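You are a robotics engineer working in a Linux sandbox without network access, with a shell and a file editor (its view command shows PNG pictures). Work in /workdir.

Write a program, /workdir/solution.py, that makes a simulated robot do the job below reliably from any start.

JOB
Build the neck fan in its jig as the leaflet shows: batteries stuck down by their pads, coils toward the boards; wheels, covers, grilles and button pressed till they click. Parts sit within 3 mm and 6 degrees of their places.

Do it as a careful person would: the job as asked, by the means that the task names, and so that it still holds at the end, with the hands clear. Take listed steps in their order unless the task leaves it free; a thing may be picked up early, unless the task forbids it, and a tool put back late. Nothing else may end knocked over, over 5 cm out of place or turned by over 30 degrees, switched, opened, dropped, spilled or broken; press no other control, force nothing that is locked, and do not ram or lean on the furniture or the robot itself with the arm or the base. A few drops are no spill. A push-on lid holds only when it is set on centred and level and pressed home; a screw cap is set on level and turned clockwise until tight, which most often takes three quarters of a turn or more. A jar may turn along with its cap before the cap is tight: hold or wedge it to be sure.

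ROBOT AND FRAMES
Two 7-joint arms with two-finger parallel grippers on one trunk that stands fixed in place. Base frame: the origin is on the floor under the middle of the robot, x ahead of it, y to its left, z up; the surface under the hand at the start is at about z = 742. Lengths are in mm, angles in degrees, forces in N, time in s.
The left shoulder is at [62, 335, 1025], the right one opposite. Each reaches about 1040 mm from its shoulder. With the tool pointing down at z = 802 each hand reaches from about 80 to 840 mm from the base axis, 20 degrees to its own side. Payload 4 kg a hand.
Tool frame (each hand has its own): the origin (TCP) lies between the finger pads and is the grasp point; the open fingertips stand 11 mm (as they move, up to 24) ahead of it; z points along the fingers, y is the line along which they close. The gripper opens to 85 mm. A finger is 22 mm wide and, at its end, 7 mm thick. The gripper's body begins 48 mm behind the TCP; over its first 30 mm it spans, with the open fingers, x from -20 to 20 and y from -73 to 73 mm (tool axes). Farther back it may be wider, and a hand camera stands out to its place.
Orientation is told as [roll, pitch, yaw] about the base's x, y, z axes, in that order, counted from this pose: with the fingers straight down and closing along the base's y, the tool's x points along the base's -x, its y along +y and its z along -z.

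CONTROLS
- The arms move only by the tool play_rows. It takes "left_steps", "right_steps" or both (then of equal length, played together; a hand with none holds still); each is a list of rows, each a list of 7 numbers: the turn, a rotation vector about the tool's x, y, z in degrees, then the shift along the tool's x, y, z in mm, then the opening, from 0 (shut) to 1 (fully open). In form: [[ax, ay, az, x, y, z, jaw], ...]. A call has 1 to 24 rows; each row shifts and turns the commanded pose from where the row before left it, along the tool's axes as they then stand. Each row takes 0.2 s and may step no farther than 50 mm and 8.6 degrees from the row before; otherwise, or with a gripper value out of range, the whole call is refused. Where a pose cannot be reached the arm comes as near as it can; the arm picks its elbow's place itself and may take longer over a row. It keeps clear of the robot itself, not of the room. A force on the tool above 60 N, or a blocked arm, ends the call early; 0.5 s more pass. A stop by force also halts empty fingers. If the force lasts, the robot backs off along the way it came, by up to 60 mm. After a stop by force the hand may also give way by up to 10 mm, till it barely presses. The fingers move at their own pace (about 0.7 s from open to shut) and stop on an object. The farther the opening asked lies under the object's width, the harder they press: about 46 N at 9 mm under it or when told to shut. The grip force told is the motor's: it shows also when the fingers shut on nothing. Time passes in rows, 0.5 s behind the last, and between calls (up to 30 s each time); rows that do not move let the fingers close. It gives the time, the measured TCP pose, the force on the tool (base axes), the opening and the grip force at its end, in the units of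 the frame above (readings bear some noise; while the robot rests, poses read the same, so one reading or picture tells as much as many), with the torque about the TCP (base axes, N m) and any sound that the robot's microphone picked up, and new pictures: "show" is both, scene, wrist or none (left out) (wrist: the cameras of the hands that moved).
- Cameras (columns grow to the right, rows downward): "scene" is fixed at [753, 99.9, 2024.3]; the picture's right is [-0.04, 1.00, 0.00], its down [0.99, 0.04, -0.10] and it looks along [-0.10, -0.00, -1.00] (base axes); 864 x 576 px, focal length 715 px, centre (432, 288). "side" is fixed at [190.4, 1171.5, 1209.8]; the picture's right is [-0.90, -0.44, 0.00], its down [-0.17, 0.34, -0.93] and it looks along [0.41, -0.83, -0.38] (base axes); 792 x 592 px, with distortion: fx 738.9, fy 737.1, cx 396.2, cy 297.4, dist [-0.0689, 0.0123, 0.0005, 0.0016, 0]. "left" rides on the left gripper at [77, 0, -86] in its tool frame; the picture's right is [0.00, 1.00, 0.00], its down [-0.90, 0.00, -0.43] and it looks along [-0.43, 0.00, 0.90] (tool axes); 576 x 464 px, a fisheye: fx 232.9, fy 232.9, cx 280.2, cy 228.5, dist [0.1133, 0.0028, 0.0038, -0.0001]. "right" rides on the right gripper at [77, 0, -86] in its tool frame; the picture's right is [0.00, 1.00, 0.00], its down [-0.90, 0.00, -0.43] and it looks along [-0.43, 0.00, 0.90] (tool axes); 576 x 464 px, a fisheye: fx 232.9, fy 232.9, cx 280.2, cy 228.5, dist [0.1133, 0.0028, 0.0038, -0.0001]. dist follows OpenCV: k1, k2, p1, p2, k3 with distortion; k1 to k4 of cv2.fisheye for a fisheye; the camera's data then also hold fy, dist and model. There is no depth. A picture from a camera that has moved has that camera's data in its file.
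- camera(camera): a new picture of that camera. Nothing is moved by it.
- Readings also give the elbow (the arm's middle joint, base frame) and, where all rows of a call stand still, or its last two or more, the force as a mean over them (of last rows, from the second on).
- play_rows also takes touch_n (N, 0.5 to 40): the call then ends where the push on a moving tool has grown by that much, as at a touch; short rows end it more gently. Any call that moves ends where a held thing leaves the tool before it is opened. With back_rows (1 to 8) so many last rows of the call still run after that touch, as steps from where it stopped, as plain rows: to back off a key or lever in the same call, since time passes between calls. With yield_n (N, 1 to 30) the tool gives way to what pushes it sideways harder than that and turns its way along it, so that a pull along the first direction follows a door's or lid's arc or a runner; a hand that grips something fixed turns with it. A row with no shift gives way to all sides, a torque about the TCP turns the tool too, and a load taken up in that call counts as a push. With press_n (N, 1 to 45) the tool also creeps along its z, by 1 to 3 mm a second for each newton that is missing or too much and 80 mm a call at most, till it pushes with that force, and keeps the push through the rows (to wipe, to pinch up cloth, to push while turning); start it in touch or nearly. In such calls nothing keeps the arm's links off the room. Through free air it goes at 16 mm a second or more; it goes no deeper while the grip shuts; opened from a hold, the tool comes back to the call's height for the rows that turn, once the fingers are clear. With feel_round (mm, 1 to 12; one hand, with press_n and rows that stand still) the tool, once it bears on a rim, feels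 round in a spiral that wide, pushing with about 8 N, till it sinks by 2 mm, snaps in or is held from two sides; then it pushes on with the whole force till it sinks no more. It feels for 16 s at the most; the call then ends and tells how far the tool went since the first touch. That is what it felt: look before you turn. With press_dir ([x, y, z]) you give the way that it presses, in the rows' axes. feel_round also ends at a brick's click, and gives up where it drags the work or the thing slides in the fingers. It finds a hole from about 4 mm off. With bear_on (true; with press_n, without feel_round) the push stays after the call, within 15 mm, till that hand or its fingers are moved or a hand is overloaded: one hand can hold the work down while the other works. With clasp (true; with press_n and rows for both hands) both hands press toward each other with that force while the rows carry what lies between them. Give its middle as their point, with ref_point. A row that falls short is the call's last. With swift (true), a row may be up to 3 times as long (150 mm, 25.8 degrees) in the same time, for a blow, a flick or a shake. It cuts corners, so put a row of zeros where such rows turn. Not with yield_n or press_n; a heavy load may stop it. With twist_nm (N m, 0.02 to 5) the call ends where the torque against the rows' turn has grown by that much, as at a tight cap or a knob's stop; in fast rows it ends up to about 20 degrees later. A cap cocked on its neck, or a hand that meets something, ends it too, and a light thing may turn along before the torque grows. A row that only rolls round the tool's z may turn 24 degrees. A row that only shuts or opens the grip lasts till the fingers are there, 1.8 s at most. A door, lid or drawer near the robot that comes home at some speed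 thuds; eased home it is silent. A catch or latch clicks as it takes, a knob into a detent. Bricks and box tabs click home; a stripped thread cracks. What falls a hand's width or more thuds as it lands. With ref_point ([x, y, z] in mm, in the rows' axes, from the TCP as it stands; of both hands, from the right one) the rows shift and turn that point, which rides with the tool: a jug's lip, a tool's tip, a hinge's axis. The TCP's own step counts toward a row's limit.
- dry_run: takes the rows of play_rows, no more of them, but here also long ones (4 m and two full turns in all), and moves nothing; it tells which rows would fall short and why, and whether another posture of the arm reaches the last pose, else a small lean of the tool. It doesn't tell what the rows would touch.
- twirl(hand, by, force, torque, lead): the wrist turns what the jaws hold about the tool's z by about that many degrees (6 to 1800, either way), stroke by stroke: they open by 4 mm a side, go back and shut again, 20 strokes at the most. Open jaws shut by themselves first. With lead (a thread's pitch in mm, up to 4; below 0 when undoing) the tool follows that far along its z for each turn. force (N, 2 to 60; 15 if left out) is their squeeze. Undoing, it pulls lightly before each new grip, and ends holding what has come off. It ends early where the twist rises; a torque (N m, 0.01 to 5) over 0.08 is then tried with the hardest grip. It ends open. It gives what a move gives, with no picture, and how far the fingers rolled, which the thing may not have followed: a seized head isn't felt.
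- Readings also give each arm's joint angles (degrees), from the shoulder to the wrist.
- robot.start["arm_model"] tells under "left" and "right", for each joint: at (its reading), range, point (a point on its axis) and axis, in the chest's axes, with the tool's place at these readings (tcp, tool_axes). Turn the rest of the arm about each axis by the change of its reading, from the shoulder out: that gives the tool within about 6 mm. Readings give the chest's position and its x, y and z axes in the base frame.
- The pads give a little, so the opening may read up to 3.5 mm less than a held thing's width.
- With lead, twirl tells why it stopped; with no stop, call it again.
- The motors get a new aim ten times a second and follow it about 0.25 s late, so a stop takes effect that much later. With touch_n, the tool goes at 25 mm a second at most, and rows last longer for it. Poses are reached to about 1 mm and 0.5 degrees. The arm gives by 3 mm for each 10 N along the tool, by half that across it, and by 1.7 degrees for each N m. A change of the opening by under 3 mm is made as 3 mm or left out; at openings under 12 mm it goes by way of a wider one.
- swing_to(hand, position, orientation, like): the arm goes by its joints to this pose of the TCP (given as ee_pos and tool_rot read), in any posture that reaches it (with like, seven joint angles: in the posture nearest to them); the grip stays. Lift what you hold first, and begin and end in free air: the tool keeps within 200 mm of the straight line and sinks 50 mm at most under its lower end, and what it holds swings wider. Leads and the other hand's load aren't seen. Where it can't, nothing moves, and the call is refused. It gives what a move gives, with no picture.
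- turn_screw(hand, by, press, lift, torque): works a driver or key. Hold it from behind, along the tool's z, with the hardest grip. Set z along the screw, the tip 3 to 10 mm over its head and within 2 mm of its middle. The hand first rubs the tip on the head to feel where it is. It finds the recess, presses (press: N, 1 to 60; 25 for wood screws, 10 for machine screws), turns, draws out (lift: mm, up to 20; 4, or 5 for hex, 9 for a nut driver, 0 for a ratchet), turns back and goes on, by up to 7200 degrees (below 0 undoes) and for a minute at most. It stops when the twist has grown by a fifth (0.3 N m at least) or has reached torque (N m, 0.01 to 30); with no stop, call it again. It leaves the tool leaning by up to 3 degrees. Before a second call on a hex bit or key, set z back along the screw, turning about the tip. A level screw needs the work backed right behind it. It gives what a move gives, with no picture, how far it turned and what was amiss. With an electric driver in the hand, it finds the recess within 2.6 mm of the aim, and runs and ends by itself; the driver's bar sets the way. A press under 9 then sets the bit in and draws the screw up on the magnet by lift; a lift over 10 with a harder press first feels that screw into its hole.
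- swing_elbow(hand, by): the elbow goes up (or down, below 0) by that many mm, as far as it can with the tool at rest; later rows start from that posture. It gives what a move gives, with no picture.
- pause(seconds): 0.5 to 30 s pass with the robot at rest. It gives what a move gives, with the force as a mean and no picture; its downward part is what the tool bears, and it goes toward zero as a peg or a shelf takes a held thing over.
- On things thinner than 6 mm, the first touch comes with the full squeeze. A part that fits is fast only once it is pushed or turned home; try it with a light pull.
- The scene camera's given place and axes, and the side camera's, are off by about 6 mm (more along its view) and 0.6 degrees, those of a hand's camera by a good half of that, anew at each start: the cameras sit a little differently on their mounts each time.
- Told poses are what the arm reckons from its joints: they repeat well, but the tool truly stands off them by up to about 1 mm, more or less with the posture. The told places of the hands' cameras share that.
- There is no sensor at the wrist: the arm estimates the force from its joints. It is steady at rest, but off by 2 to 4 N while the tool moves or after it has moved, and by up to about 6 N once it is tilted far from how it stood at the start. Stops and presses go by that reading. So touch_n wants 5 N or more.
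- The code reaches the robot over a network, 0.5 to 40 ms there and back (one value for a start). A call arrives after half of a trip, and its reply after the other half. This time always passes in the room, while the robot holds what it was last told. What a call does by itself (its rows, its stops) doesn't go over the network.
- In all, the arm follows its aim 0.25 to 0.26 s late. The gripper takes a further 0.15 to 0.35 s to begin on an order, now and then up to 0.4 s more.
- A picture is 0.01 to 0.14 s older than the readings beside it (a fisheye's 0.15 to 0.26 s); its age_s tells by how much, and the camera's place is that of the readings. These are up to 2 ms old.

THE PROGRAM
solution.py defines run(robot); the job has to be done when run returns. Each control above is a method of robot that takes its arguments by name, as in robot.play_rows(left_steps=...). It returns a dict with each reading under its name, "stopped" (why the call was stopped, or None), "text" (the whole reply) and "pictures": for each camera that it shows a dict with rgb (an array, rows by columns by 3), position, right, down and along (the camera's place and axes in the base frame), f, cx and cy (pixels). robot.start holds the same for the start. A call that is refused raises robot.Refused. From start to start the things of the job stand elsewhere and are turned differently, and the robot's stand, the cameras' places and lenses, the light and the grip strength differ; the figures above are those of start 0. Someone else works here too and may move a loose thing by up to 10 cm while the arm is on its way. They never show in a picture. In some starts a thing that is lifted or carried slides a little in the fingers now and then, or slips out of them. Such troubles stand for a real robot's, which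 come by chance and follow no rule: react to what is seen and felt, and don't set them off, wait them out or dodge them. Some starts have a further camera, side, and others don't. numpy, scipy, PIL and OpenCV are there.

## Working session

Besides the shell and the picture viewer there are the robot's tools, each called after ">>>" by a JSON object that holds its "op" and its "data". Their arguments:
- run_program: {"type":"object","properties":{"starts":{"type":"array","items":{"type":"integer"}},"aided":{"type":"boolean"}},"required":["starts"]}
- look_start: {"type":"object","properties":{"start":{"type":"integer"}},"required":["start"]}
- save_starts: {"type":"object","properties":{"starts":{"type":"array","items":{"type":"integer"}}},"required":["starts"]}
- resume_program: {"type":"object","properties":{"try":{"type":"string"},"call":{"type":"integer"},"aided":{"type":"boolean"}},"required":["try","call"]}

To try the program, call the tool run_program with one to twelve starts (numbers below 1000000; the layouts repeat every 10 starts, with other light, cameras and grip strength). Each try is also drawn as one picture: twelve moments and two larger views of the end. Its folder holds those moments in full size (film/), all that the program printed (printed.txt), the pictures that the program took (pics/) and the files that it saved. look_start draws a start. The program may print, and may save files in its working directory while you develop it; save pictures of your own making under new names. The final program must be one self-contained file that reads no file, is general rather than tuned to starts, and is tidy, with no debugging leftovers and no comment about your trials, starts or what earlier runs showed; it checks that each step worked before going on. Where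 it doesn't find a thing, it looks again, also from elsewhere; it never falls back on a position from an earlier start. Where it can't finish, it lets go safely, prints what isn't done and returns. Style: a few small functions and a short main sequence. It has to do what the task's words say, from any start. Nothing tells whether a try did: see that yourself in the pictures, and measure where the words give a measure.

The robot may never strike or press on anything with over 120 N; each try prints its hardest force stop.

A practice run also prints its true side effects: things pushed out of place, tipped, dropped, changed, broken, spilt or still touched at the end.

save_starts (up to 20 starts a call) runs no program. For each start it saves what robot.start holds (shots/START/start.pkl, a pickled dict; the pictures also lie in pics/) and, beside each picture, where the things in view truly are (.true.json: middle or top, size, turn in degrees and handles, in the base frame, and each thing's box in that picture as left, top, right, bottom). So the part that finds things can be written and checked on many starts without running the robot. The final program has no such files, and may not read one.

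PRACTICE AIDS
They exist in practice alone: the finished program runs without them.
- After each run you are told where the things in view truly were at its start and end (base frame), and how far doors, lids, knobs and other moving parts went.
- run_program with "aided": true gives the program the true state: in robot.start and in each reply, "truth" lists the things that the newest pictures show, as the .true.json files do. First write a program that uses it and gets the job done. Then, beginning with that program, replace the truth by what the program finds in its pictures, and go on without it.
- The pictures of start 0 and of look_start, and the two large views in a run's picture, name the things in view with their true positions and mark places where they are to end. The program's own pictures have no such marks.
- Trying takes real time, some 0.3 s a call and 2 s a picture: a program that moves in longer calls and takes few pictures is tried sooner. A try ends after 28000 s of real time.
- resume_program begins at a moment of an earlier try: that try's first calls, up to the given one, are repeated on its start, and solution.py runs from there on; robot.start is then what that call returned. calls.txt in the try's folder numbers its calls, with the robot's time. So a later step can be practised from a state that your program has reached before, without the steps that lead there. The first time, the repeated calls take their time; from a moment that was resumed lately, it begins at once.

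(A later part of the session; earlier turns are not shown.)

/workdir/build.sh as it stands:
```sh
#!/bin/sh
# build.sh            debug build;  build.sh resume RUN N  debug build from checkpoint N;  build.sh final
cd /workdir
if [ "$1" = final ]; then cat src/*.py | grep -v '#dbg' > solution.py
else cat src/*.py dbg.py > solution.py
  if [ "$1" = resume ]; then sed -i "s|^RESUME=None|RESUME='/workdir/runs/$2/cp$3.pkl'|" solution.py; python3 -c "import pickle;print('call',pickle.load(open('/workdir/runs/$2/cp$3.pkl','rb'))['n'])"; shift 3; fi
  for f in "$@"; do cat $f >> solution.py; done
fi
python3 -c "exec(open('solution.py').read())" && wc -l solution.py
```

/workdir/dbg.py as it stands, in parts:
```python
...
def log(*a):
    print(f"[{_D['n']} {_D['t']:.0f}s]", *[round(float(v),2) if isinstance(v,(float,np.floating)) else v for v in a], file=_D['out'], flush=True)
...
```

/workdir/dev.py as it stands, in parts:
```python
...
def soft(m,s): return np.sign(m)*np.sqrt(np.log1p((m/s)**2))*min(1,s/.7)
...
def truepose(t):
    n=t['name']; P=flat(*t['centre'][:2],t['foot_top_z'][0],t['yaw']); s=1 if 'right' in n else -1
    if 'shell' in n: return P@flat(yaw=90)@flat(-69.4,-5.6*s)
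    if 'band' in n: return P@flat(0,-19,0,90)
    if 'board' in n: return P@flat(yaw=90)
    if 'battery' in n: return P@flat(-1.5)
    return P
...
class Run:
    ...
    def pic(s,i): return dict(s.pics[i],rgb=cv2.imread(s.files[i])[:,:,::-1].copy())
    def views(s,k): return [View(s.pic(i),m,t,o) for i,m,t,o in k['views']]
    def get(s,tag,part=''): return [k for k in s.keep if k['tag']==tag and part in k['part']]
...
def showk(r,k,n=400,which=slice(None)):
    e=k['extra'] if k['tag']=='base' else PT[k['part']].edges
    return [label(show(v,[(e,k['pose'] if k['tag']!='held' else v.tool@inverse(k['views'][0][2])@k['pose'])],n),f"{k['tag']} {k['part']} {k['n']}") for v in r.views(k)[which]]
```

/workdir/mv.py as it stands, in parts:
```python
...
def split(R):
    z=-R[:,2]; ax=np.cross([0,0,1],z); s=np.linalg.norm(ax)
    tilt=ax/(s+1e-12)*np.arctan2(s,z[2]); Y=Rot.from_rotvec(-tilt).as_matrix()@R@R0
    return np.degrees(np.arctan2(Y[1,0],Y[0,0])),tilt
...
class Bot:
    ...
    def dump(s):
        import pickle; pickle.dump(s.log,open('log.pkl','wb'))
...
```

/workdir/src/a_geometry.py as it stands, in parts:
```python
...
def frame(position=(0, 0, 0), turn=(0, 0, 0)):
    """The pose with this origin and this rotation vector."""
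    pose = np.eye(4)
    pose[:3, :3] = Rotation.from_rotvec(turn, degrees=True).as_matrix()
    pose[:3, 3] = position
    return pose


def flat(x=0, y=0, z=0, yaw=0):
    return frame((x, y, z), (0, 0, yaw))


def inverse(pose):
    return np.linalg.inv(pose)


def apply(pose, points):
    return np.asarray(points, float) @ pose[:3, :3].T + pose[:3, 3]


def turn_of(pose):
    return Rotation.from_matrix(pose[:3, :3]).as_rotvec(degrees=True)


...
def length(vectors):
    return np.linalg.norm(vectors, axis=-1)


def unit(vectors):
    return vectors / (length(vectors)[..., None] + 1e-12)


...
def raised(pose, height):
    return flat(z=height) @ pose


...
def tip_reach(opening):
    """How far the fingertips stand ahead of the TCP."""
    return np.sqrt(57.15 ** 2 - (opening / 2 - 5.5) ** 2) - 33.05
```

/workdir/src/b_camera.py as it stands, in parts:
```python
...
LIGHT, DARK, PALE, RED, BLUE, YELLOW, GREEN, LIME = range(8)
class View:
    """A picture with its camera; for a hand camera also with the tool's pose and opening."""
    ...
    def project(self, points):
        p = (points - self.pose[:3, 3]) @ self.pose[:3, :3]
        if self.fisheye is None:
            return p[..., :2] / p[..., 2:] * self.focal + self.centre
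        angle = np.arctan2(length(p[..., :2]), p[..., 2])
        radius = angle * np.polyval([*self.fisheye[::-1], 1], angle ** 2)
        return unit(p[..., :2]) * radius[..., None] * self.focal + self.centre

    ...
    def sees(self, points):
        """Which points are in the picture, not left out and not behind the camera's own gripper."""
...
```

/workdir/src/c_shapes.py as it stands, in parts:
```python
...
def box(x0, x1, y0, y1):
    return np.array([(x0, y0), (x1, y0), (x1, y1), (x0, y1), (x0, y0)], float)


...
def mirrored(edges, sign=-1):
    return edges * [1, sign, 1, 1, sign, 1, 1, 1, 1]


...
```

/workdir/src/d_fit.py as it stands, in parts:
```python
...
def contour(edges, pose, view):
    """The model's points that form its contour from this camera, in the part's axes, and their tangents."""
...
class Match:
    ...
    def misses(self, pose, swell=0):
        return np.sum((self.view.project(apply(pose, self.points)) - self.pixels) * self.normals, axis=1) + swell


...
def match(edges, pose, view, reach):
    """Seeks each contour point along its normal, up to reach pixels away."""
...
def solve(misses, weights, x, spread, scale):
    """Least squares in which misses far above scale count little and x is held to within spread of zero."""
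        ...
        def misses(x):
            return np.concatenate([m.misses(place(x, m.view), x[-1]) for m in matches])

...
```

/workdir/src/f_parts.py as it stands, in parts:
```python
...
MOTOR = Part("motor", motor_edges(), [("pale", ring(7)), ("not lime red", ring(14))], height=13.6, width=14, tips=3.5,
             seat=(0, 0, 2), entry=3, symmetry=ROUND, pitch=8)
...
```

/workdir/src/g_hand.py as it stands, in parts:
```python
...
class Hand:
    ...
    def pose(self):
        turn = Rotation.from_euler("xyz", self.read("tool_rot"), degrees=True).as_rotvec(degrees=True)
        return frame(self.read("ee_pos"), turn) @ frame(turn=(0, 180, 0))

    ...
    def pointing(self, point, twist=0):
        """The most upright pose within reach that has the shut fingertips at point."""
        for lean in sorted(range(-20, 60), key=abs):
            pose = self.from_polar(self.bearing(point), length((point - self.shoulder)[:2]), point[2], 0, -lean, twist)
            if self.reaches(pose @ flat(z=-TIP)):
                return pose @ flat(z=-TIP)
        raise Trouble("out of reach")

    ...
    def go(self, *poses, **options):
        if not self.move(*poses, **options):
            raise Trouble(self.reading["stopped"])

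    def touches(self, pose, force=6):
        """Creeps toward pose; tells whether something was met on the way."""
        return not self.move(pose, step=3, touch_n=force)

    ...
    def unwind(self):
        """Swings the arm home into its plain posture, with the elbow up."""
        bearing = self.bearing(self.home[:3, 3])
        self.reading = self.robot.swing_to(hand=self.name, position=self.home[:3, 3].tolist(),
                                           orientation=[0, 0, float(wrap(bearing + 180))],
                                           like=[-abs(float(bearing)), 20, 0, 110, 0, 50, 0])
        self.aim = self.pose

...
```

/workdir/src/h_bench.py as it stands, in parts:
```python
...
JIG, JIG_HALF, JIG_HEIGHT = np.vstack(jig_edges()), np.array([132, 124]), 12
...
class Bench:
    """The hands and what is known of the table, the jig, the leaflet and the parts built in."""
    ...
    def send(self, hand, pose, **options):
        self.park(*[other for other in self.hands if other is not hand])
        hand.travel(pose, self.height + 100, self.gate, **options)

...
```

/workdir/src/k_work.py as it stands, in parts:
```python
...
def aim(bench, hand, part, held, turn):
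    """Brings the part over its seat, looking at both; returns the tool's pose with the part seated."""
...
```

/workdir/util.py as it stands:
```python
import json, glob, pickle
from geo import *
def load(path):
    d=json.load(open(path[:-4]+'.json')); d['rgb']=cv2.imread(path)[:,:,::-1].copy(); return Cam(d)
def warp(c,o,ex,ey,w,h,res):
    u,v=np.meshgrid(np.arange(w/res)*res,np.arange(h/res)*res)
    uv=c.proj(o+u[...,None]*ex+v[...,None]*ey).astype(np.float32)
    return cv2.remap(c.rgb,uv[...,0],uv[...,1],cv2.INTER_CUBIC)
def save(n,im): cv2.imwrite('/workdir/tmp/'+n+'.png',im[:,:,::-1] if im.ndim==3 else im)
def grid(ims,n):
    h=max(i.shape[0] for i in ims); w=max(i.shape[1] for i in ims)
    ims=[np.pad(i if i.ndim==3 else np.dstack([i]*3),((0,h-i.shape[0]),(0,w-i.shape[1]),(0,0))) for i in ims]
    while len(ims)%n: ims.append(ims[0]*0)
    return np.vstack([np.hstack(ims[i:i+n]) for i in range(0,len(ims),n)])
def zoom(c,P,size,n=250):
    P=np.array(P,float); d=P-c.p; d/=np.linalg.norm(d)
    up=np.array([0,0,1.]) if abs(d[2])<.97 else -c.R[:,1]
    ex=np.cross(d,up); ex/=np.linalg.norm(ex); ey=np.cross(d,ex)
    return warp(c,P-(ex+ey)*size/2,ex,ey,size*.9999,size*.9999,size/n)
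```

View /workdir/tmp/a.png

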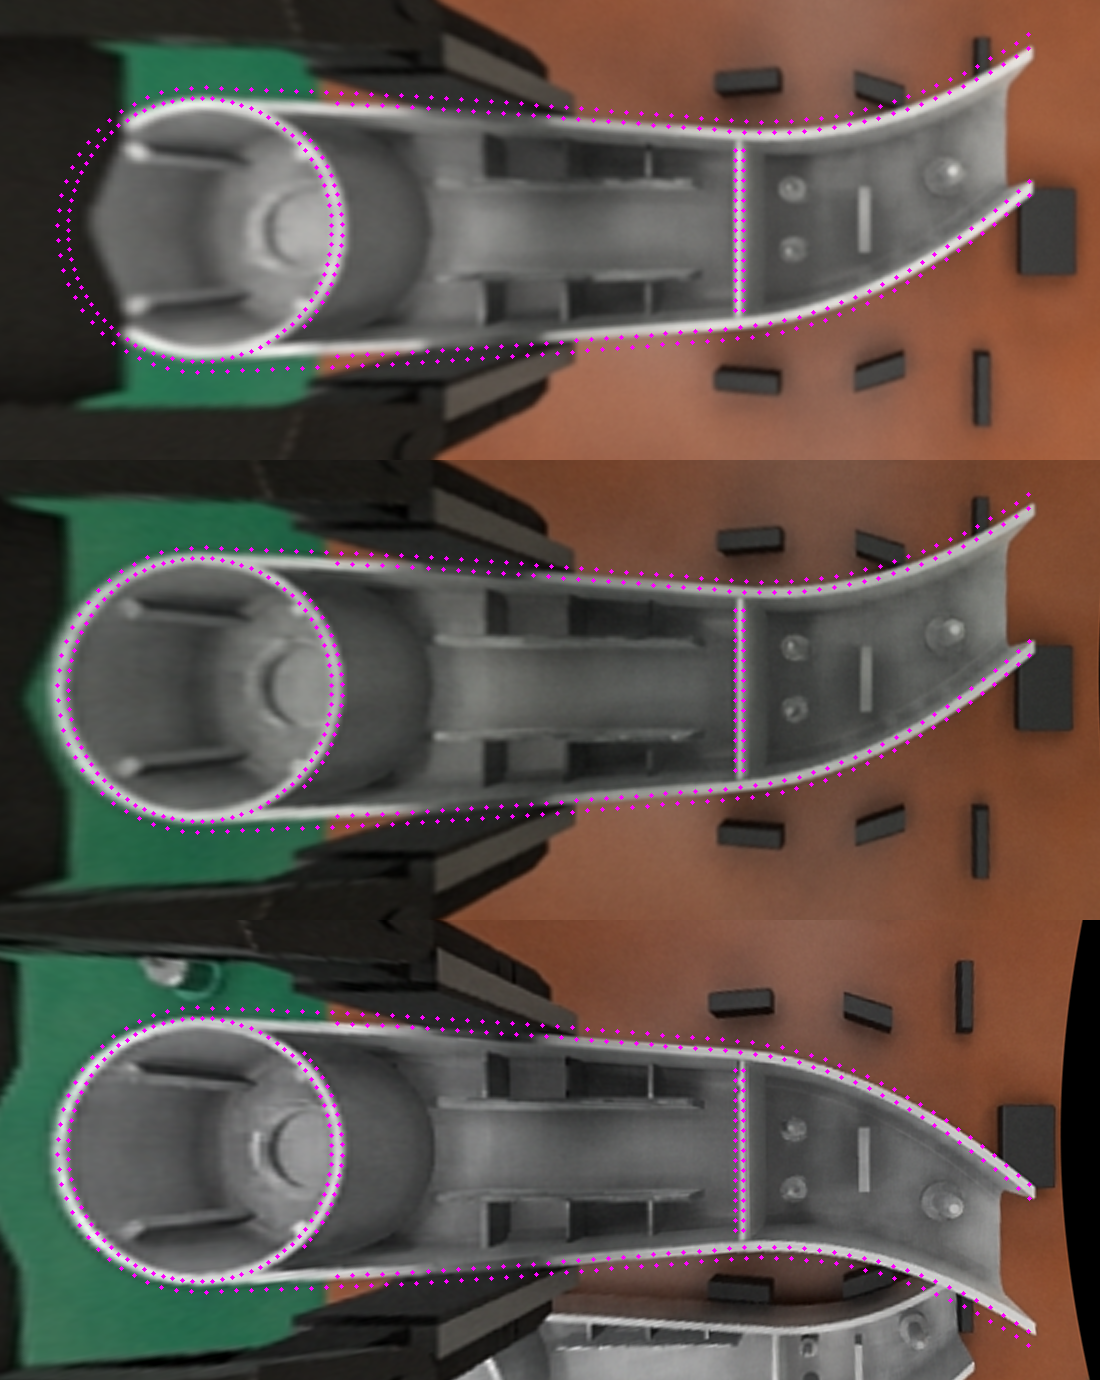

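```bash
cd /workdir && nproc; grep -e PART -e grasp -e 'last look' -e grip -e TROU -e STOP -e CHECK -e cal -e END -e 'set down' runs/010_start12/out.txt | cut -c1-140 | sed -n '1,2p;22,80p'; grep -e 'last look' -e grip -e grasp -e 'set down' -e cal runs/010_start10/out.txt | cut -c1-140 | head -20
```

```text
2
[23 53s] cal left [630.29  47.38 756.35  -0.    -0.    -2.69] [-0.17  0.79 -1.37] [-0.25  0.19 -0.41] 0.89
[47 98s] cal right [630.39  46.73 756.55  -0.    -0.    -2.93] [2.29 2.13 7.89] [ 0.08  0.06 -0.14] 0.92
[311 437s]   CHECK left motor [-0.91 -0.42 -0.17  0.    0.   -0.  ] 0.69 [-82.17  76.28   2.18   0.     0.    -0.88]
[311 437s] PART right wheel
[323 457s]   grasp right turn 0 cost 0.92 0.92 [ -1.49 401.9  776.64   0.    -0.     1.49]
[326 461s]   last look [ 0.48  0.2   0.02 -0.   -0.   -0.  ] 0.95
[338 472s]   grip 32.4 0.7 [ 0.75 -0.14 -3.04 -0.3  -0.   -0.  ] [-0.5 -1.6  5.1]
[339 473s]   TROUBLE the fingers missed the right wheel
[348 484s]   grasp right turn 0 cost 0.91 0.91 [ -1.85 402.39 776.01  -0.    -0.     1.85]
[351 488s]   last look [ 0.56  0.13  0.06 -0.    0.   -0.  ] 0.96
[356 493s]   grip 40.0 25.4 [-0.14  0.07  0.08 -0.1   0.    0.2 ] [ 3.8 -1.   0.5]
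[401 542s]   CHECK right wheel [-0.39  0.01  1.25 -0.45  1.37 -0.  ] 1.0 [-80.22 -77.7    6.96   0.    -0.     1.5 ]
[401 542s] PART left wheel
[413 564s]   grasp left turn None cost 84.43 84.43 [  0.45 823.84 772.44 -28.51 -28.06 -45.45]
[420 579s]   last look [ 0.    0.11  0.12 -0.   -0.    0.  ] 1.0
[432 590s]   grip 39.2 21.6 [ 0.15  0.59  0.46 -0.1   0.3   0.  ] [-2.2 -0.1  3.6]
[435 598s]   set down [424.    20.   744.55   0.     0.    34.58] [-0.69 -0.32  0.7 ] [ 68.4  45.3  11.8 132.  -45.6 -31.9  -5.4]
[446 612s]   grasp left turn 45 cost 0.14 0.14 [-40.49 477.62 775.75  -0.     0.    -4.51]
[449 616s]   last look [ 0.28 -0.19  0.12  0.    0.    0.  ] 0.88
[461 627s]   grip 39.2 21.5 [ 0.33  0.04 -1.03 -0.2  -0.1   0.3 ] [-0.4  1.8  4.4]
[502 670s]   CHECK left wheel [-0.73  0.16  0.73  0.    0.    0.  ] 0.99 [-81.97  76.85   6.09   0.     0.    -0.88]
[502 670s] PART right window plate
[516 698s]   grasp right turn -270 cost 1.3 1.3 [ 15.96 682.28 773.18  -0.    -0.    -6.29]
[519 702s]   last look [ 0.3  -0.2  -0.05 -0.   -0.   -0.12] 0.99
[531 712s]   grip 13.5 33.5 [ 0.55 -0.13  0.44  0.1  -0.3  -0.34] [2.3 0.6 0.2]
[584 763s]   CHECK right window plate [-1.08  0.22  1.71 -0.49  1.36 -1.91] 0.85 [-81.23 -77.63  20.4    0.     0.    -0.41]
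[584 763s] PART left window plate
[615 812s]   grasp left turn 0 cost 0.19 0.19 [ 11.45 462.39 772.74   0.     0.   -15.43]
[618 815s]   last look [ 0.38 -0.17 -0.    0.    0.    0.  ] 0.98
[626 823s]   grip 13.2 32.8 [ 0.22  0.19  0.04 -0.    0.    0.02] [-2.5  0.   3.7]
[631 830s]   STOP stopped in row 4 (left hand): the held thing left the tool; the commanded pose is now the measured one
[633 832s]   TROUBLE stopped in row 4 (left hand): the held thing left the tool; the commanded pose is now the measured one
[983 1346s] END real 806 cpu 55 pics 225
[23 54s] cal left [670.05 132.81 757.05  -0.     0.     6.34] [-0.69  2.5   7.21] [ 0.11  0.15 -0.32] 0.92
[47 100s] cal right [670.13 131.56 757.27  -0.     0.     6.07] [-1.69  0.73 -3.71] [ 0.18 -0.19  0.24] 0.9
[86 181s]   grasp right turn 0 cost 2.18 2.18 [ 24.24 622.27 772.98  -0.    -0.01 -18.81]
[89 184s]   last look [-0.12  0.03 -0.49  0.   -0.   -0.04] 0.99
[101 195s]   grip 49.2 31.0 [-0.72 -0.85 -0.92  0.2   0.19 -0.32] [-0.3  2.2  3.3]
[140 256s]   grasp left turn 0 cost 0.39 0.39 [ -0.57 568.8  772.59   0.    -0.     6.86]
[143 260s]   last look [-0.12 -0.32 -0.21 -0.   -0.   -0.03] 0.99
[155 271s]   grip 49.2 30.8 [ 0.23  0.78 -0.02  0.1   0.29 -0.14] [-1.9 -0.1  1.4]
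[196 322s]   grasp right turn 0 cost 2.15 2.15 [  2.22 684.   772.93  -0.    -0.    -2.22]
[199 325s]   last look [0.67 0.07 0.01 0.   0.   0.  ] 0.72
[211 336s]   grip 13.6 31.9 [ 0.64 -0.48  0.94 -0.    0.1   0.1 ] [0.6 0.5 2.8]
[253 389s]   grasp left turn 15 cost 0.36 0.36 [-20.67 440.54 771.8    0.    -0.     5.67]
[256 393s]   last look [ 0.49 -0.3   0.01  0.    0.    0.  ] 0.72
[264 401s]   grip 14.0 27.3 [ 0.99  0.83 -0.49 -0.    0.   -0.1 ] [-2.   0.  -1.5]
[306 452s]   grasp right turn None cost 86.08 86.08 [  1.58 889.85 773.39  -1.1  -39.98  -1.58]
[313 466s]   last look [ 0.11 -0.12  0.07  0.   -0.    0.  ] 0.99
[325 477s]   grip 39.6 41.7 [ 0.35 -0.3  -0.29  0.09  0.2  -0.46] [ 0.5 -1.8  1.6]
[328 485s]   set down [472.    68.   745.27   0.     0.    44.01] [-0.27 -0.86  2.05] [ 54.6  46.3  15.  123.1  16.6 -30.  -21.1]
[341 509s]   grasp left turn -330 cost 0.59 0.59 [-32.4  487.34 776.14   0.     0.     2.4 ]
[344 513s]   last look [ 0.13 -0.29  0.09  0.    0.    0.  ] 0.94
```

```bash
cd /workdir && python3 - <<'EOF'
from dev import *
r=Run('010_start12')
T=r.pics[0]['truth']
for t in T: print(t['name'],t['size'],t['foot_top_z'])
print(T[0])
for run in ('010_start5','010_start12','010_start10'):
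    r=Run(run)
    for k in r.keep:
        if k['tag'] in('check',):
            T=r.pics[k['views'][0][0]]['truth']; nm=k['part'].split()[-1]
            c=[truepose(t) for t in T if nm in t['name'] and ('cover' in t['name'])==(nm=='cover')]
            if c:
                P=min(c,key=lambda P:length((P-k['pose'])[:3,3]))
                print(run,k['tag'],k['part'],(k['pose']-P)[:3,3],'z true',P[2,3]-12-min(t['foot_top_z'][0] for t in r.pics[0]['truth']))
EOF
```

```text
left bare shell [68.0, 196.0, 22.0] [744.0, 766.0]
blower motor [20.0, 20.0, 14.0] [744.0, 757.0]
window plate [51.0, 51.0, 10.0] [744.0, 753.0]
padded battery [71.0, 18.0, 19.0] [744.0, 763.0]
charging board [24.0, 24.0, 10.0] [744.0, 754.0]
right bare shell [68.0, 196.0, 22.0] [744.0, 766.0]
blower motor [20.0, 20.0, 14.0] [744.0, 757.0]
window plate [51.0, 51.0, 10.0] [744.0, 753.0]
padded battery [71.0, 18.0, 19.0] [744.0, 763.0]
control board [24.0, 24.0, 10.0] [744.0, 754.0]
neck band [139.0, 54.0, 12.0] [744.0, 756.0]
blower wheel [41.0, 39.0, 13.0] [744.0, 757.0]
left shell cover [68.0, 196.0, 15.0] [744.0, 759.0]
blue intake grille [42.0, 42.0, 9.0] [744.0, 753.0]
blower wheel [41.0, 39.0, 13.0] [744.0, 757.0]
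right shell cover [68.0, 196.0, 18.0] [744.0, 762.0]
{'name': 'left bare shell', 'centre': [651.0, 231.0, 755.0], 'size': [68.0, 196.0, 22.0], 'yaw': -91.0, 'tilt': 0, 'foot_top_z': [744.0, 766.0]}
010_start5 check right shell [ 1.56 -0.08  1.04] z true 0.0
010_start5 check left shell [0.41 0.56 1.4 ] z true 0.0
010_start5 check right motor [ 0.05 -0.28 -0.16] z true 3.0
010_start5 check left motor [ 0.53  0.95 -1.94] z true 3.0
010_start5 check right wheel [-0.28  0.22  1.92] z true 6.0
010_start5 check left wheel [0.15 1.13 0.26] z true 6.0
010_start12 check right shell [ 0.55 -0.06  1.06] z true 0.0
010_start12 check left shell [-0.43 -0.64  0.7 ] z true 0.0
010_start12 check right motor [-0.17 -0.22  0.47] z true 3.0
010_start12 check left motor [-0.21  0.43 -0.48] z true 3.0
010_start12 check right wheel [-0.69 -0.77  1.5 ] z true 6.0
010_start12 check left wheel [ 0.01 -0.01  0.43] z true 6.0
010_start12 check right window plate [ 0.3  -0.64  1.95] z true 19.0
010_start10 check right shell [ 0.11 -1.6   0.68] z true 0.0
010_start10 check left shell [-0.15 -0.38  1.99] z true -1.0
010_start10 check right motor [-0.14 -1.    0.08] z true 2.0
010_start10 check left motor [ 0.3   0.08 -0.84] z true 2.0
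010_start10 check right wheel [-0.44  0.54  1.51] z true 5.0
010_start10 check left wheel [-0.65  0.39  1.  ] z true 5.0
```

```bash
cd /workdir && cat > tmp/e5.py <<'EOF'

def _run(robot):
    b=Bench(robot)
    for h in b.hands: h.unwind()
    h=b.hands[1]; rng=np.random.default_rng(0)
    P=h.pointing(np.array((540,-60,830)),-20); b.send(h,P)
    def e(P): return np.r_[(h.pose-P)[:3,3],turn_of(h.pose@inverse(P))]
    for i in range(4): h.go(); log('zero',e(P))
    for i in range(8): h.go(flat(.3)@h.aim); log('step',e(P))
    for i in range(8): h.go(flat(-.3)@h.aim); log('back',e(P))
    T=[flat(*rng.uniform(-30,30,3))@P@flat(yaw=rng.uniform(-20,20)) for i in range(8)]
    for name,gt,gr in (('full',1,1),('trans',1,0),('half',.6,0),('halfboth',.6,.6)):
        R=[]
        for Q in T:
            h.go(raised(Q,15)); h.go(Q,step=8); r=[length(e(Q)[:3])]
            for i in range(6):
                m=inverse(h.pose)@Q; h.go(h.aim@frame(gt*m[:3,3],gr*turn_of(m))); r.append(length(e(Q)[:3]))
            r.append(length(e(Q)[3:])); h.touches(raised(h.aim,-6)); r+=list(e(raised(Q,-6))[:3]); R.append(r); h.aim=h.pose
        log(name,'\n',np.array(R),'\n',np.sqrt(np.mean(np.square(R),0)))
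EOF
./build.sh tmp/e5.py
```

```text
1143 solution.py
```

>>> {"op": "run_program", "data": {"starts": [10], "aided": true}}

```text
start 10: the program ran to its end; ended at 272 s after 312 calls; force stops 0; side effects: none; picture: runs/011_start10/film.png
truly, at the start (base frame, mm): left bare shell middle [642.0, 320.0, 756.0], turned -84.0 degrees; blower motor middle [472.0, 174.0, 751.0], turned 168.0 degrees; window plate middle [697.0, 605.0, 749.0], turned -142.0 degrees; padded battery middle [870.0, -160.0, 754.0], turned 140.0 degrees; charging board middle [853.0, 471.0, 749.0], turned -64.0 degrees; right bare shell middle [710.0, -54.0, 756.0], turned -84.0 degrees; blower motor middle [744.0, -303.0, 751.0], turned 34.0 degrees; window plate middle [596.0, -311.0, 749.0], turned 4.0 degrees; padded battery middle [707.0, -377.0, 754.0], turned 131.0 degrees; control board middle [735.0, -243.0, 749.0], turned -55.0 degrees; neck band middle [575.0, 408.0, 751.0], turned -163.0 degrees; blower wheel middle [594.0, 691.0, 751.0], turned -60.0 degrees; left shell cover middle [352.0, 285.0, 752.0], turned -170.0 degrees; blue intake grille middle [712.0, 412.0, 749.0], turned -76.0 degrees; blower wheel middle [958.0, -305.0, 751.0], turned 148.0 degrees; right shell cover middle [699.0, -154.0, 754.0], turned -89.0 degrees
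truly, at the end (base frame, mm): left bare shell middle [642.0, 320.0, 756.0], turned -84.0 degrees; blower motor middle [472.0, 174.0, 751.0], turned 168.0 degrees; window plate middle [697.0, 605.0, 749.0], turned -142.0 degrees; padded battery middle [870.0, -160.0, 754.0], turned 140.0 degrees; charging board middle [853.0, 471.0, 749.0], turned -64.0 degrees; right bare shell middle [710.0, -54.0, 756.0], turned -84.0 degrees; blower motor middle [744.0, -303.0, 751.0], turned 34.0 degrees; window plate middle [596.0, -311.0, 749.0], turned 4.0 degrees; padded battery middle [707.0, -377.0, 754.0], turned 131.0 degrees; control board middle [735.0, -243.0, 749.0], turned -55.0 degrees; neck band middle [575.0, 408.0, 751.0], turned -163.0 degrees; blower wheel middle [594.0, 691.0, 751.0], turned -60.0 degrees; left shell cover middle [352.0, 285.0, 752.0], turned -170.0 degrees; blue intake grille middle [712.0, 412.0, 749.0], turned -76.0 degrees; blower wheel middle [958.0, -305.0, 751.0], turned 148.0 degrees; right shell cover middle [699.0, -154.0, 754.0], turned -89.0 degrees
```

```bash
cd /workdir && cat runs/011*/out.txt
```

```text
[5 23s] zero [-0.1   0.3  -0.93 -0.23  0.16  0.24]
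[6 24s] zero [-0.1   0.3  -1.03 -0.25  0.26  0.14]
[7 24s] zero [-0.1   0.3  -0.93 -0.25  0.26  0.14]
[8 25s] zero [-0.1   0.3  -0.93 -0.25  0.26  0.14]
[9 26s] step [-0.1   0.3  -0.93 -0.25  0.26  0.14]
[10 26s] step [-0.1   0.3  -0.93 -0.25  0.26  0.14]
[11 27s] step [ 0.6   0.2  -1.43 -0.23  0.16  0.14]
[12 28s] step [ 0.4   0.3  -2.03 -0.25  0.26  0.14]
[13 28s] step [ 0.9   0.1  -2.03 -0.25  0.26  0.14]
[14 29s] step [ 0.7   0.3  -1.83 -0.25  0.26  0.14]
[15 30s] step [ 1.9   0.3  -1.63 -0.25  0.26  0.14]
[16 31s] step [ 1.8   0.4  -1.73 -0.25  0.26  0.14]
[17 31s] back [ 1.8   0.4  -1.63 -0.25  0.26  0.14]
[18 32s] back [ 1.8   0.4  -1.63 -0.25  0.26  0.14]
[19 33s] back [ 0.8   0.3  -1.73 -0.23  0.16  0.14]
[20 33s] back [ 0.9   0.2  -1.63 -0.23  0.16  0.14]
[21 34s] back [ 0.9   0.2  -1.73 -0.25  0.26  0.14]
[22 35s] back [-0.3   0.5  -1.63 -0.23  0.16  0.14]
[23 36s] back [-0.3   0.4  -1.53 -0.23  0.16  0.14]
[24 36s] back [-0.3   0.4  -1.63 -0.25  0.26  0.14]
[96 95s] full 
 [[ 0.85  0.62  0.37  1.04  0.75  0.59  0.96  0.54 -0.32  0.11  0.11]
 [ 0.45  0.63  0.44  0.44  1.09  0.83  1.14  0.32  0.4  -0.47 -0.13]
 [ 1.01  0.72  0.57  0.55  0.79  0.75  0.72  0.23  0.08 -0.5  -0.59]
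 [ 0.99  0.98  0.58  0.5   0.66  0.19  0.34  0.47 -0.54  0.28 -0.21]
 [ 1.    0.8   1.21  1.13  0.6   0.63  0.53  0.15 -0.39  0.01  0.58]
 [ 0.62  0.98  0.78  0.41  0.51  0.95  0.29  0.34  0.5   0.74  0.53]
 [ 0.92  0.52  0.98  0.53  0.62  1.25  0.55  0.22 -0.12  0.08 -0.77]
 [ 0.76  0.78  0.93  1.29  1.08  1.04  0.55  0.25  0.17 -0.23 -0.44]] 
 [0.85 0.77 0.78 0.81 0.79 0.84 0.69 0.34 0.36 0.38 0.48]
[168 154s] trans 
 [[ 0.83  1.01  1.03  1.16  0.93  0.56  0.71  0.38 -0.12  0.11 -0.09]
 [ 0.43  0.63  0.94  0.65  0.72  0.41  0.69  0.08  0.3   0.83 -0.53]
 [ 0.89  0.93  1.18  1.12  0.96  0.89  0.56  0.38 -0.32 -0.   -0.19]
 [ 0.43  1.08  1.02  0.75  0.84  0.71  0.89  0.3  -0.24  0.68 -0.51]
 [ 0.98  1.45  1.13  0.87  0.67  1.23  0.27  0.27 -0.19 -0.79 -0.62]
 [ 0.75  0.87  0.51  0.62  1.12  0.75  0.51  0.3   0.   -0.06 -0.07]
 [ 0.76  1.4   1.11  0.69  0.73  0.54  0.48  0.19 -0.42 -0.02 -0.57]
 [ 0.87  0.38  0.44  0.61  0.16  0.09  0.09  0.28 -0.53  0.07  0.06]] 
 [0.77 1.02 0.96 0.84 0.81 0.72 0.58 0.29 0.31 0.48 0.4 ]
[240 212s] half 
 [[ 1.29  0.73  0.54  1.41  0.83  0.73  1.2   0.33  0.18  0.01  0.11]
 [ 0.9   0.83  1.12  1.03  0.54  0.57  0.67  0.51 -0.7  -0.27  0.47]
 [ 1.34  0.39  0.26  1.12  0.19  0.24  0.16  0.29 -0.22 -0.2  -0.69]
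 [ 0.68  0.94  0.55  1.14  0.5   0.42  0.42  0.2   0.06 -0.32  0.29]
 [ 0.23  0.3   0.29  0.3   0.3   1.27  0.68  0.11  0.11  0.41 -0.12]
 [ 0.5   0.27  0.27  0.27  0.94  0.7   0.92  0.27 -0.7   0.14 -0.17]
 [ 1.01  0.31  0.31  1.07  0.44  0.3   0.39  0.4  -0.32 -0.42 -0.57]
 [ 0.37  1.16  0.49  0.64  0.49  0.49  0.75  0.22 -0.43  0.37 -0.14]] 
 [0.88 0.69 0.55 0.96 0.58 0.66 0.72 0.31 0.41 0.3  0.38]
[312 272s] halfboth 
 [[ 0.6   0.56  1.12  0.3   0.48  0.91  0.86  0.3   0.28  0.31 -0.39]
 [ 0.58  0.79  0.6   0.66  0.99  0.71  0.53  0.36 -0.3  -0.57 -0.23]
 [ 0.69  0.81  0.64  0.63  0.4   0.26  1.13  0.34  0.08 -0.    0.51]
 [ 0.75  0.59  0.46  0.48  0.58  0.12  0.29  0.2   0.46  0.38  0.39]
 [ 0.65  0.25  0.22  0.38  0.74  0.99  1.09  0.32  0.01  0.01 -0.02]
 [ 0.41  0.19  0.3   0.51  0.53  0.33  0.43  0.49  0.6   0.44  0.33]
 [ 1.13  0.75  0.49  0.84  0.38  0.69  1.42  0.21 -0.32 -0.42 -0.57]
 [ 0.19  0.52  1.19  0.46  0.41  0.78  0.66  0.43 -0.13  0.07  0.16]] 
 [0.67 0.6  0.71 0.56 0.6  0.67 0.88 0.34 0.33 0.34 0.37]
[312 272s] END real 120 cpu 1 pics 0
```

```bash
cd /workdir && grep -e CHECK -e lower runs/010_start10/out.txt | cut -c1-130 | sed -n '1,4p;13,30p'; grep -A14 'PART right window' runs/010_start10/out.txt | grep -e seen -e held -e base -e grip| cut -c1-130;  grep -A14 'PART right window' runs/010_start12/out.txt | grep -e seen -e held -e base -e grip -e lower | cut -c1-130
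```

```text
[117 210s]   lower [0. 0.] True [-0.23  0.25  1.14] [-0.07  0.1   0.01] [-1.   0.1  2.6]
[128 224s]   CHECK right shell [ 1.18 -2.07  0.41  0.   -0.01  1.09] 0.99 [-80.82 -77.07   0.41   0.    -0.01   1.09]
[174 289s]   lower [0. 0.] True [ 0.84 -0.36  0.45] [0.09 0.05 0.21] [-1.1 -1.4  0.1]
[185 302s]   CHECK left shell [ 2.14  1.63  0.94 -0.31 -1.58 -0.91] 0.99 [-79.86  76.63   0.94  -0.31  -1.58  -0.91]
[509 699s]   lower [0. 0.] True [0.4  0.32 2.94] [ 0.1   0.02 -0.01] [-0.3  1.5  2.1]
[515 704s]   lower [0.9 0. ] True [ 0.9  -0.08  2.44] [-0.22 -0.   -0.22] [ 0.5 -0.4  2.7]
[521 709s]   lower [0.45 0.78] True [1.3  2.02 3.44] [ 0.13 -0.07 -0.21] [-0.1  0.8  1.3]
[527 714s]   lower [-0.45  0.78] True [-0.2   1.02  2.24] [-0.42 -0.3  -0.02] [-0.6  0.9  2.1]
[532 718s]   lower [-0.9  0. ] False [-0.8   0.92  1.84] [ 0.1   0.02 -0.01] [-0.6 -0.5  7. ]
[538 722s]   lower [-0.45 -0.78] True [ 0.4  -1.08  4.24] [ 0.15  0.15 -0.01] [-0.1  0.9  2.1]
[544 727s]   lower [ 0.45 -0.78] True [1.6  0.32 3.84] [ 0.13 -0.07 -0.01] [ 0.4 -1.3  1.5]
[550 732s]   lower [1.56 0.9 ] True [2.3  1.12 3.14] [0.19 0.06 0.19] [-0.9 -0.7  3.8]
[556 737s]   lower [0.  1.8] True [0.9  2.72 2.94] [ 0.45 -0.05 -0.21] [-1.2 -0.5  1.5]
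[562 742s]   lower [-1.56  0.9 ] True [-0.7   0.62  1.64] [-0.22 -0.   -0.12] [ 1.1 -0.4  3. ]
[566 745s]   lower [-1.56 -0.9 ] True [-1.5  -0.18  3.44] [-0.26  0.09 -0.12] [-0.2  1.   0. ]
[572 750s]   lower [-0.  -1.8] True [ 1.3  -0.88  3.34] [0.11 0.24 0.29] [0.7 0.4 2.2]
[578 755s]   lower [ 1.56 -0.9 ] True [ 2.7  -0.58  3.34] [ 0.08 -0.2   0.28] [0.9 0.4 2.7]
[478 669s]   seen right window plate right [ 595.24 -311.81    0.71    0.     -0.      4.2 ] 1.0
[493 684s]   grip 13.2 38.2 [ 0.92  0.41 -0.56 -0.3   0.2   0.11] [ 1.5 -0.4  1.3]
[497 689s]   held [-0.65  0.37  0.32 -0.01 -0.61  0.25 -0.12] 0.89
[500 692s]   held [-0.82  0.47  0.13 -0.02 -0.43 -0.58 -0.  ] 0.89
[500 692s]   held [-0.86  0.44  0.42 -0.01 -0.78  0.07 -0.05] 0.89
[500 692s]   base [-0.67  0.07 -0.94 -0.    0.   -0.21] 0.99
[516 698s]   seen right window plate right [ 715.99 -142.44    1.05   -0.     -0.     69.67] 1.0
[531 712s]   grip 13.5 33.5 [ 0.55 -0.13  0.44  0.1  -0.3  -0.34] [2.3 0.6 0.2]
[535 717s]   held [-0.3   0.36 -0.11 -0.   -1.34 -1.31 -0.09] 0.88
[538 721s]   held [-0.19  0.37 -0.13  0.02 -0.8  -1.03 -0.02] 0.83
[538 721s]   held [-0.23  0.38 -0.12  0.02 -0.95 -1.38 -0.07] 0.86
[538 721s]   base [ 0.11 -0.23  0.35 -0.    0.   -0.05] 0.99
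[550 731s]   lower [0. 0.] True [ 0.34 -0.09  1.53] [-0.19 -0.13  0.25] [ 2.1 -0.1  1. ]
[556 736s]   lower [0.9 0. ] True [ 1.64 -0.19  2.83] [ 0.26  0.09 -0.23] [ 2.5 -0.9  0.6]
[562 741s]   lower [0.45 0.78] True [1.54 0.81 2.63] [-0.23  0.18 -0.15] [ 1.  -1.9  1.7]
[567 745s]   lower [-0.45  0.78] True [-0.06  0.91  1.23] [-0.23  0.18 -0.15] [ 2.5 -0.9  1.1]
```

```bash
cd /workdir && python3 - <<'EOF'
from dev import *
ims=[]
for run in ('010_start5','010_start12','010_start10'):
    r=Run(run)
    ims+=showk(r,r.get('seen','left motor')[-1],210,slice(0,2))+showk(r,r.get('pre','left motor')[-1],210)+showk(r,r.get('held','left motor')[-1],210,slice(1,2))+showk(r,r.get('check','left motor')[-1],210,slice(0,2))
save('a',grid(ims,6))
EOF
```

```text
(no output)
```

View /workdir/tmp/a.png

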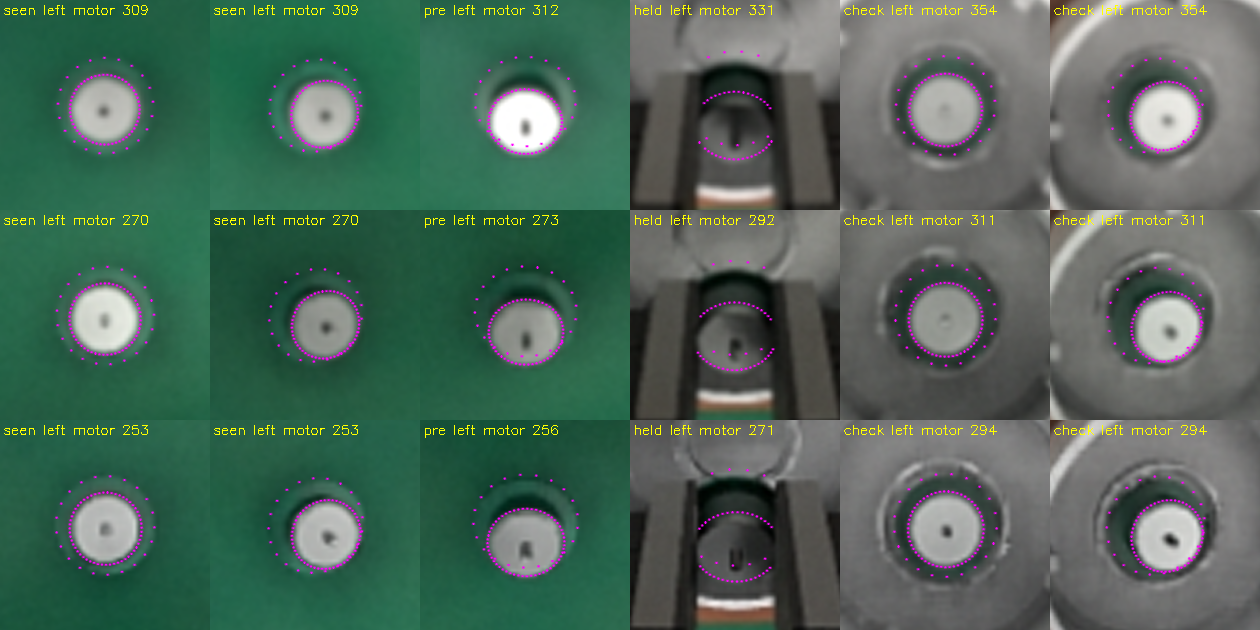

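```bash
cd /workdir && python3 - <<'EOF'
from dev import *
ims=[]
def dots(v,P,c,size,n=400):
    s=n/size; A=np.array([[s,0,n/2-s*c[0]],[0,s,n/2-s*c[1]]]); im=cv2.warpAffine(v.rgb,A,(n,n),flags=cv2.INTER_CUBIC); im=(255*(im/255)**.6).astype(np.uint8)
    for q in v.project(P): cv2.circle(im,tuple(np.round((A[:,:2]@q+A[:,2])*8).astype(int)),6,(255,0,255),-1,cv2.LINE_AA,3)
    return im
for run in ('010_start5','010_start12','010_start10'):
  r=Run(run)
  for pt in ('left motor','right motor'):
    k=r.get('held',pt)[-1]; v=r.views(k)[0]; h=v.opening/2; t=tip_reach(v.opening)
    P=[(11,s*y,z) for s in(1,-1) for y in (h,h+7) for z in np.linspace(t-36,t,19)]+[(11,s*y,t) for s in(1,-1) for y in np.linspace(h,h+7,6)]
    P=np.vstack([apply(v.tool,P),apply(v.tool@k['extra'],MOTOR.edges[:,:3])])
    ims.append(dots(v,P,v.project(apply(v.tool,(3,0,10))),90))
save('a',grid(ims[::2]+ims[1::2],3))
EOF
```

```text
(no output)
```

View /workdir/tmp/a.png

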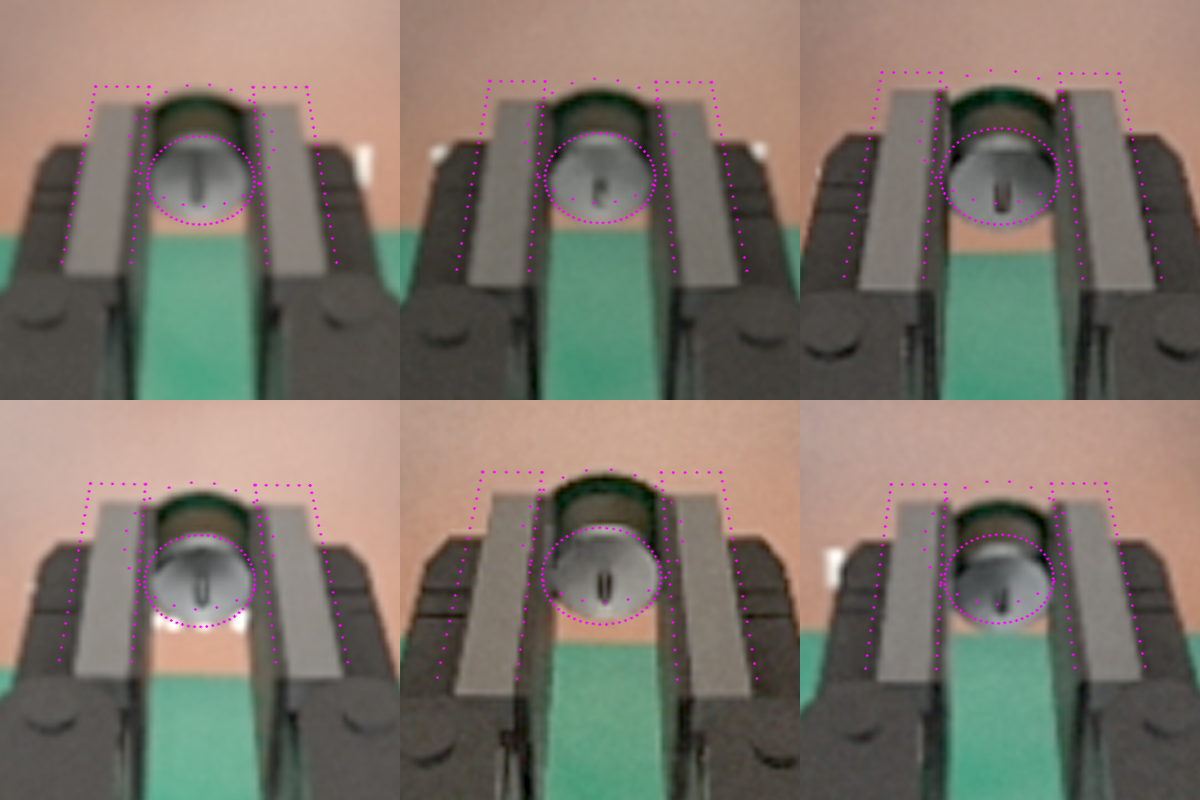

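```bash
cd /workdir && cat > tmp/b3.py <<'EOF'
from dev import *
S=[]
for run in ('010_start5','010_start12','010_start10'):
    r=Run(run); C=pickle.load(open(r.dir+'/cp0.pkl','rb'))
    for h in C['hands']:
        k=[k for k in r.keep if r.pics[k['views'][0][0]]['cam']==h['name']][0]; v=r.views(k)[0]; rel=inverse(v.told)@v.tool
        V=[View(r.pic(i),h['mount'],View(r.pic(i)).told@rel,85) for i,p in enumerate(r.pics) if p['cam']==h['name'] and p['n']<48]
        S.append((V,h['jig']))
        M=[match(JIG,h['jig'],v,2) for v in V]; f0,c0=V[0].focal.copy(),V[0].centre.copy()
        def res(x,raw=0):
            o=[]
            for v,m in zip(V,M):
                v.pose=v.told@h['mount']@frame(x[:3],x[3:6]); v.focal=f0*(1+x[9]/100); v.centre=c0+x[10:12]
                o.append(m.weights*soft(m.misses(h['jig']@flat(x[6],x[7],0,x[8])@np.diag([1+x[12]/100,1+x[13]/100,1,1])),.5))
            return np.r_[np.concatenate(o),x*.05]
        a=least_squares(res,np.zeros(14),max_nfev=30); print(run,h['name'],a.x[:6],'f%',a.x[9:10],'c',a.x[10:12],'scale%',a.x[12:],round(np.sum(res(a.x*0)**2)),round(2*a.cost))
pickle.dump(S,open('tmp/jigviews.pkl','wb'))
EOF
python3 - < tmp/b3.py
```

```text
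010_start5 left [-1.11  0.16 -0.77 -0.06 -0.45 -0.01] f% [0.08] c [-3.15  0.41] scale% [0.23 0.42] 719 634
010_start5 right [-0.7   0.15 -1.15  0.05 -0.27 -0.06] f% [0.37] c [-1.89 -0.08] scale% [0.15 0.19] 700 661
010_start12 left [-0.89  0.52 -0.43 -0.16 -0.39  0.02] f% [0.08] c [-2.6   1.19] scale% [0.01 0.22] 699 647
010_start12 right [ 0.01  0.02  0.53 -0.01  0.    0.  ] f% [-0.22] c [0.04 0.12] scale% [0.03 0.  ] 619 613
010_start10 left [-0.24  0.29 -0.67 -0.1  -0.11  0.01] f% [0.18] c [-0.73  0.67] scale% [0.08 0.16] 667 653
010_start10 right [-0.2   0.1   0.19 -0.04 -0.08 -0.01] f% [-0.14] c [-0.52  0.3 ] scale% [0.13 0.07] 678 668
```

```bash
cd /workdir && cat > tmp/b4.py <<'EOF'
from dev import *
S=[]
for run in ('010_start5','010_start12','010_start10'):
    r=Run(run); C=pickle.load(open(r.dir+'/cp0.pkl','rb'))
    for h in C['hands']:
        k=[k for k in r.keep if r.pics[k['views'][0][0]]['cam']==h['name']][0]; v=r.views(k)[0]; rel=inverse(v.told)@v.tool
        S.append([[View(r.pic(i),h['mount'],View(r.pic(i)).told@rel,85) for i,p in enumerate(r.pics) if p['cam']==h['name'] and p['n']<48],h['jig'],h['mount']])
polys=[[(2.8, 99.0), (22.8, 97.3), (22.8, 104.2), (2.8, 105.8)],[(2.8, 44.2), (22.8, 45.8), (22.8, 52.7), (2.8, 51.0)],[(47.3, 92.6), (63.3, 84.4), (63.3, 91.3), (47.3, 99.3)],[(47.3, 44.4), (63.3, 39.4), (63.3, 46.0), (47.3, 51.2)],[(-109.7, 86.3), (-103, 96), (-93.4, 102.6), (-95.8, 108.4), (-107.3, 100.3), (-115.4, 88.7)],[(-115.4, 61.3), (-107.3, 49.7), (-95.8, 41.6), (-93.4, 47.4), (-103, 54), (-109.7, 63.7)],box(85.8, 91.8, 39, 63)[:4],box(100, 118, -14, 14)[:4],box(-131.8, 131.8, -124.2, 124.2)[:4]]
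polys=[np.array(p,float) for p in polys]; tops=np.array([8.5]*6+[3.5,4.5,0]); x0=np.r_[np.vstack(polys).ravel(),tops[:-1]]
cnt=[[max(2,round(length(p[(i+1)%len(p)]-p[i])/3)) for i in range(len(p))] for p in polys]
def model(x):
    E=[];o=0;T=np.r_[x[-8:],0]
    for j,(p0,c) in enumerate(zip(polys,cnt)):
        p=x[o:o+p0.size].reshape(-1,2); o+=p0.size
        for i,n in enumerate(c):
            a,b=p[i],p[(i+1)%len(p)]; w=unit(b-a); q=a+np.outer((np.arange(n)+.5)/n,b-a)
            e=np.c_[q,np.tile([T[j]/2,w[1],-w[0],0,T[j]/2,0,RED if j==8 else DARK],(n,1))]
            E+=[e,mirrored(e)] if j<7 else [e]
    return np.vstack(E)
x=np.zeros(len(x0)+54)
for reach in (3,2,2):
    def setup(x):
        for i,(V,J,Mo) in enumerate(S):
            y=x[len(x0)+9*i:][:9]
            for v in V: v.pose=v.told@Mo@frame(y[:3],y[3:6]); yield v,J@flat(y[6],y[7],0,y[8])
    E=model(x0+x[:len(x0)]); M=[(v.sees(apply(P,contour(E,P,v)[0])),match(E,P,v,reach)) for v,P in setup(x)]
    def mis(x):
        E=model(x0+x[:len(x0)]); o=[]
        for (v,P),(s,m) in zip(setup(x),M): m.points=contour(E,P,v)[0][s]; o.append(m.misses(P))
        return np.concatenate(o)
    w=np.concatenate([m.weights for s,m in M]); print(np.median(abs(mis(x))),np.mean(w*(abs(mis(x))<1)))
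    x=solve(mis,w,x,np.r_[np.full(len(x0),.5),np.full(54,3.)],.5)
print(np.median(abs(mis(x))),np.mean(w*(abs(mis(x))<1)))
X=x0+x[:len(x0)];o=0
for p in polys: print([tuple(q) for q in X[o:o+p.size].reshape(-1,2).round(1).tolist()]); o+=p.size
print(X[-8:]); print(x[len(x0):].reshape(6,9))
E=model(X); v,P=list(setup(x))[8]; m=match(E,P,v,2); im=cv2.resize(v.rgb,None,fx=2,fy=2,interpolation=cv2.INTER_CUBIC)
for p,d in zip(v.project(apply(P,m.points)),m.misses(P)): cv2.circle(im,tuple((p*2+.5).round().astype(int)),1,(255,0,255) if abs(d)>.7 else (0,255,255),-1)
save('a',im[:700])
EOF
python3 - < tmp/b4.py
```

```text
0.2799901506986588 0.901169012147817
0.19440605653680068 0.9605408087777644
0.19290934297382267 0.9603450317177731
0.19290411487524772 0.960469782216775
[(3.3, 99.4), (22.7, 97.9), (22.8, 104.3), (3.1, 105.8)]
[(3.0, 44.0), (23.0, 45.6), (23.0, 52.0), (3.0, 50.4)]
[(47.3, 92.4), (62.8, 84.6), (63.0, 91.9), (47.1, 99.2)]
[(47.2, 44.2), (63.2, 38.8), (63.3, 45.8), (47.1, 50.7)]
[(-109.4, 86.6), (-103.0, 96.1), (-93.6, 102.6), (-95.9, 108.4), (-107.7, 100.6), (-115.4, 89.0)]
[(-115.5, 61.0), (-107.7, 49.1), (-95.9, 41.4), (-93.6, 47.2), (-103.1, 53.7), (-109.6, 63.2)]
[(85.9, 39.2), (91.1, 39.1), (91.1, 62.8), (85.9, 62.7)]
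[(100.3, -13.9), (118.0, -13.9), (118.0, 13.7), (100.2, 13.6)]
[(-131.8, -124.5), (132.7, -124.7), (132.6, 124.7), (-131.7, 124.5)]
[9.52 8.49 9.38 8.22 9.5  9.14 4.29 5.71]
[[-0.01  0.21 -0.42  0.02 -0.    0.02 -0.03 -0.06  0.01]
 [-0.08  0.3  -0.48  0.04  0.02 -0.   -0.05  0.08  0.02]
 [ 0.15  0.39 -0.35  0.06 -0.04  0.05 -0.04 -0.17 -0.06]
 [-0.19  0.22 -0.47  0.04  0.04 -0.06 -0.06  0.19  0.08]
 [ 0.06  0.17 -0.47  0.02 -0.01  0.02 -0.09 -0.13 -0.02]
 [-0.2   0.25 -0.48  0.05  0.04 -0.06 -0.07  0.23  0.08]]
```

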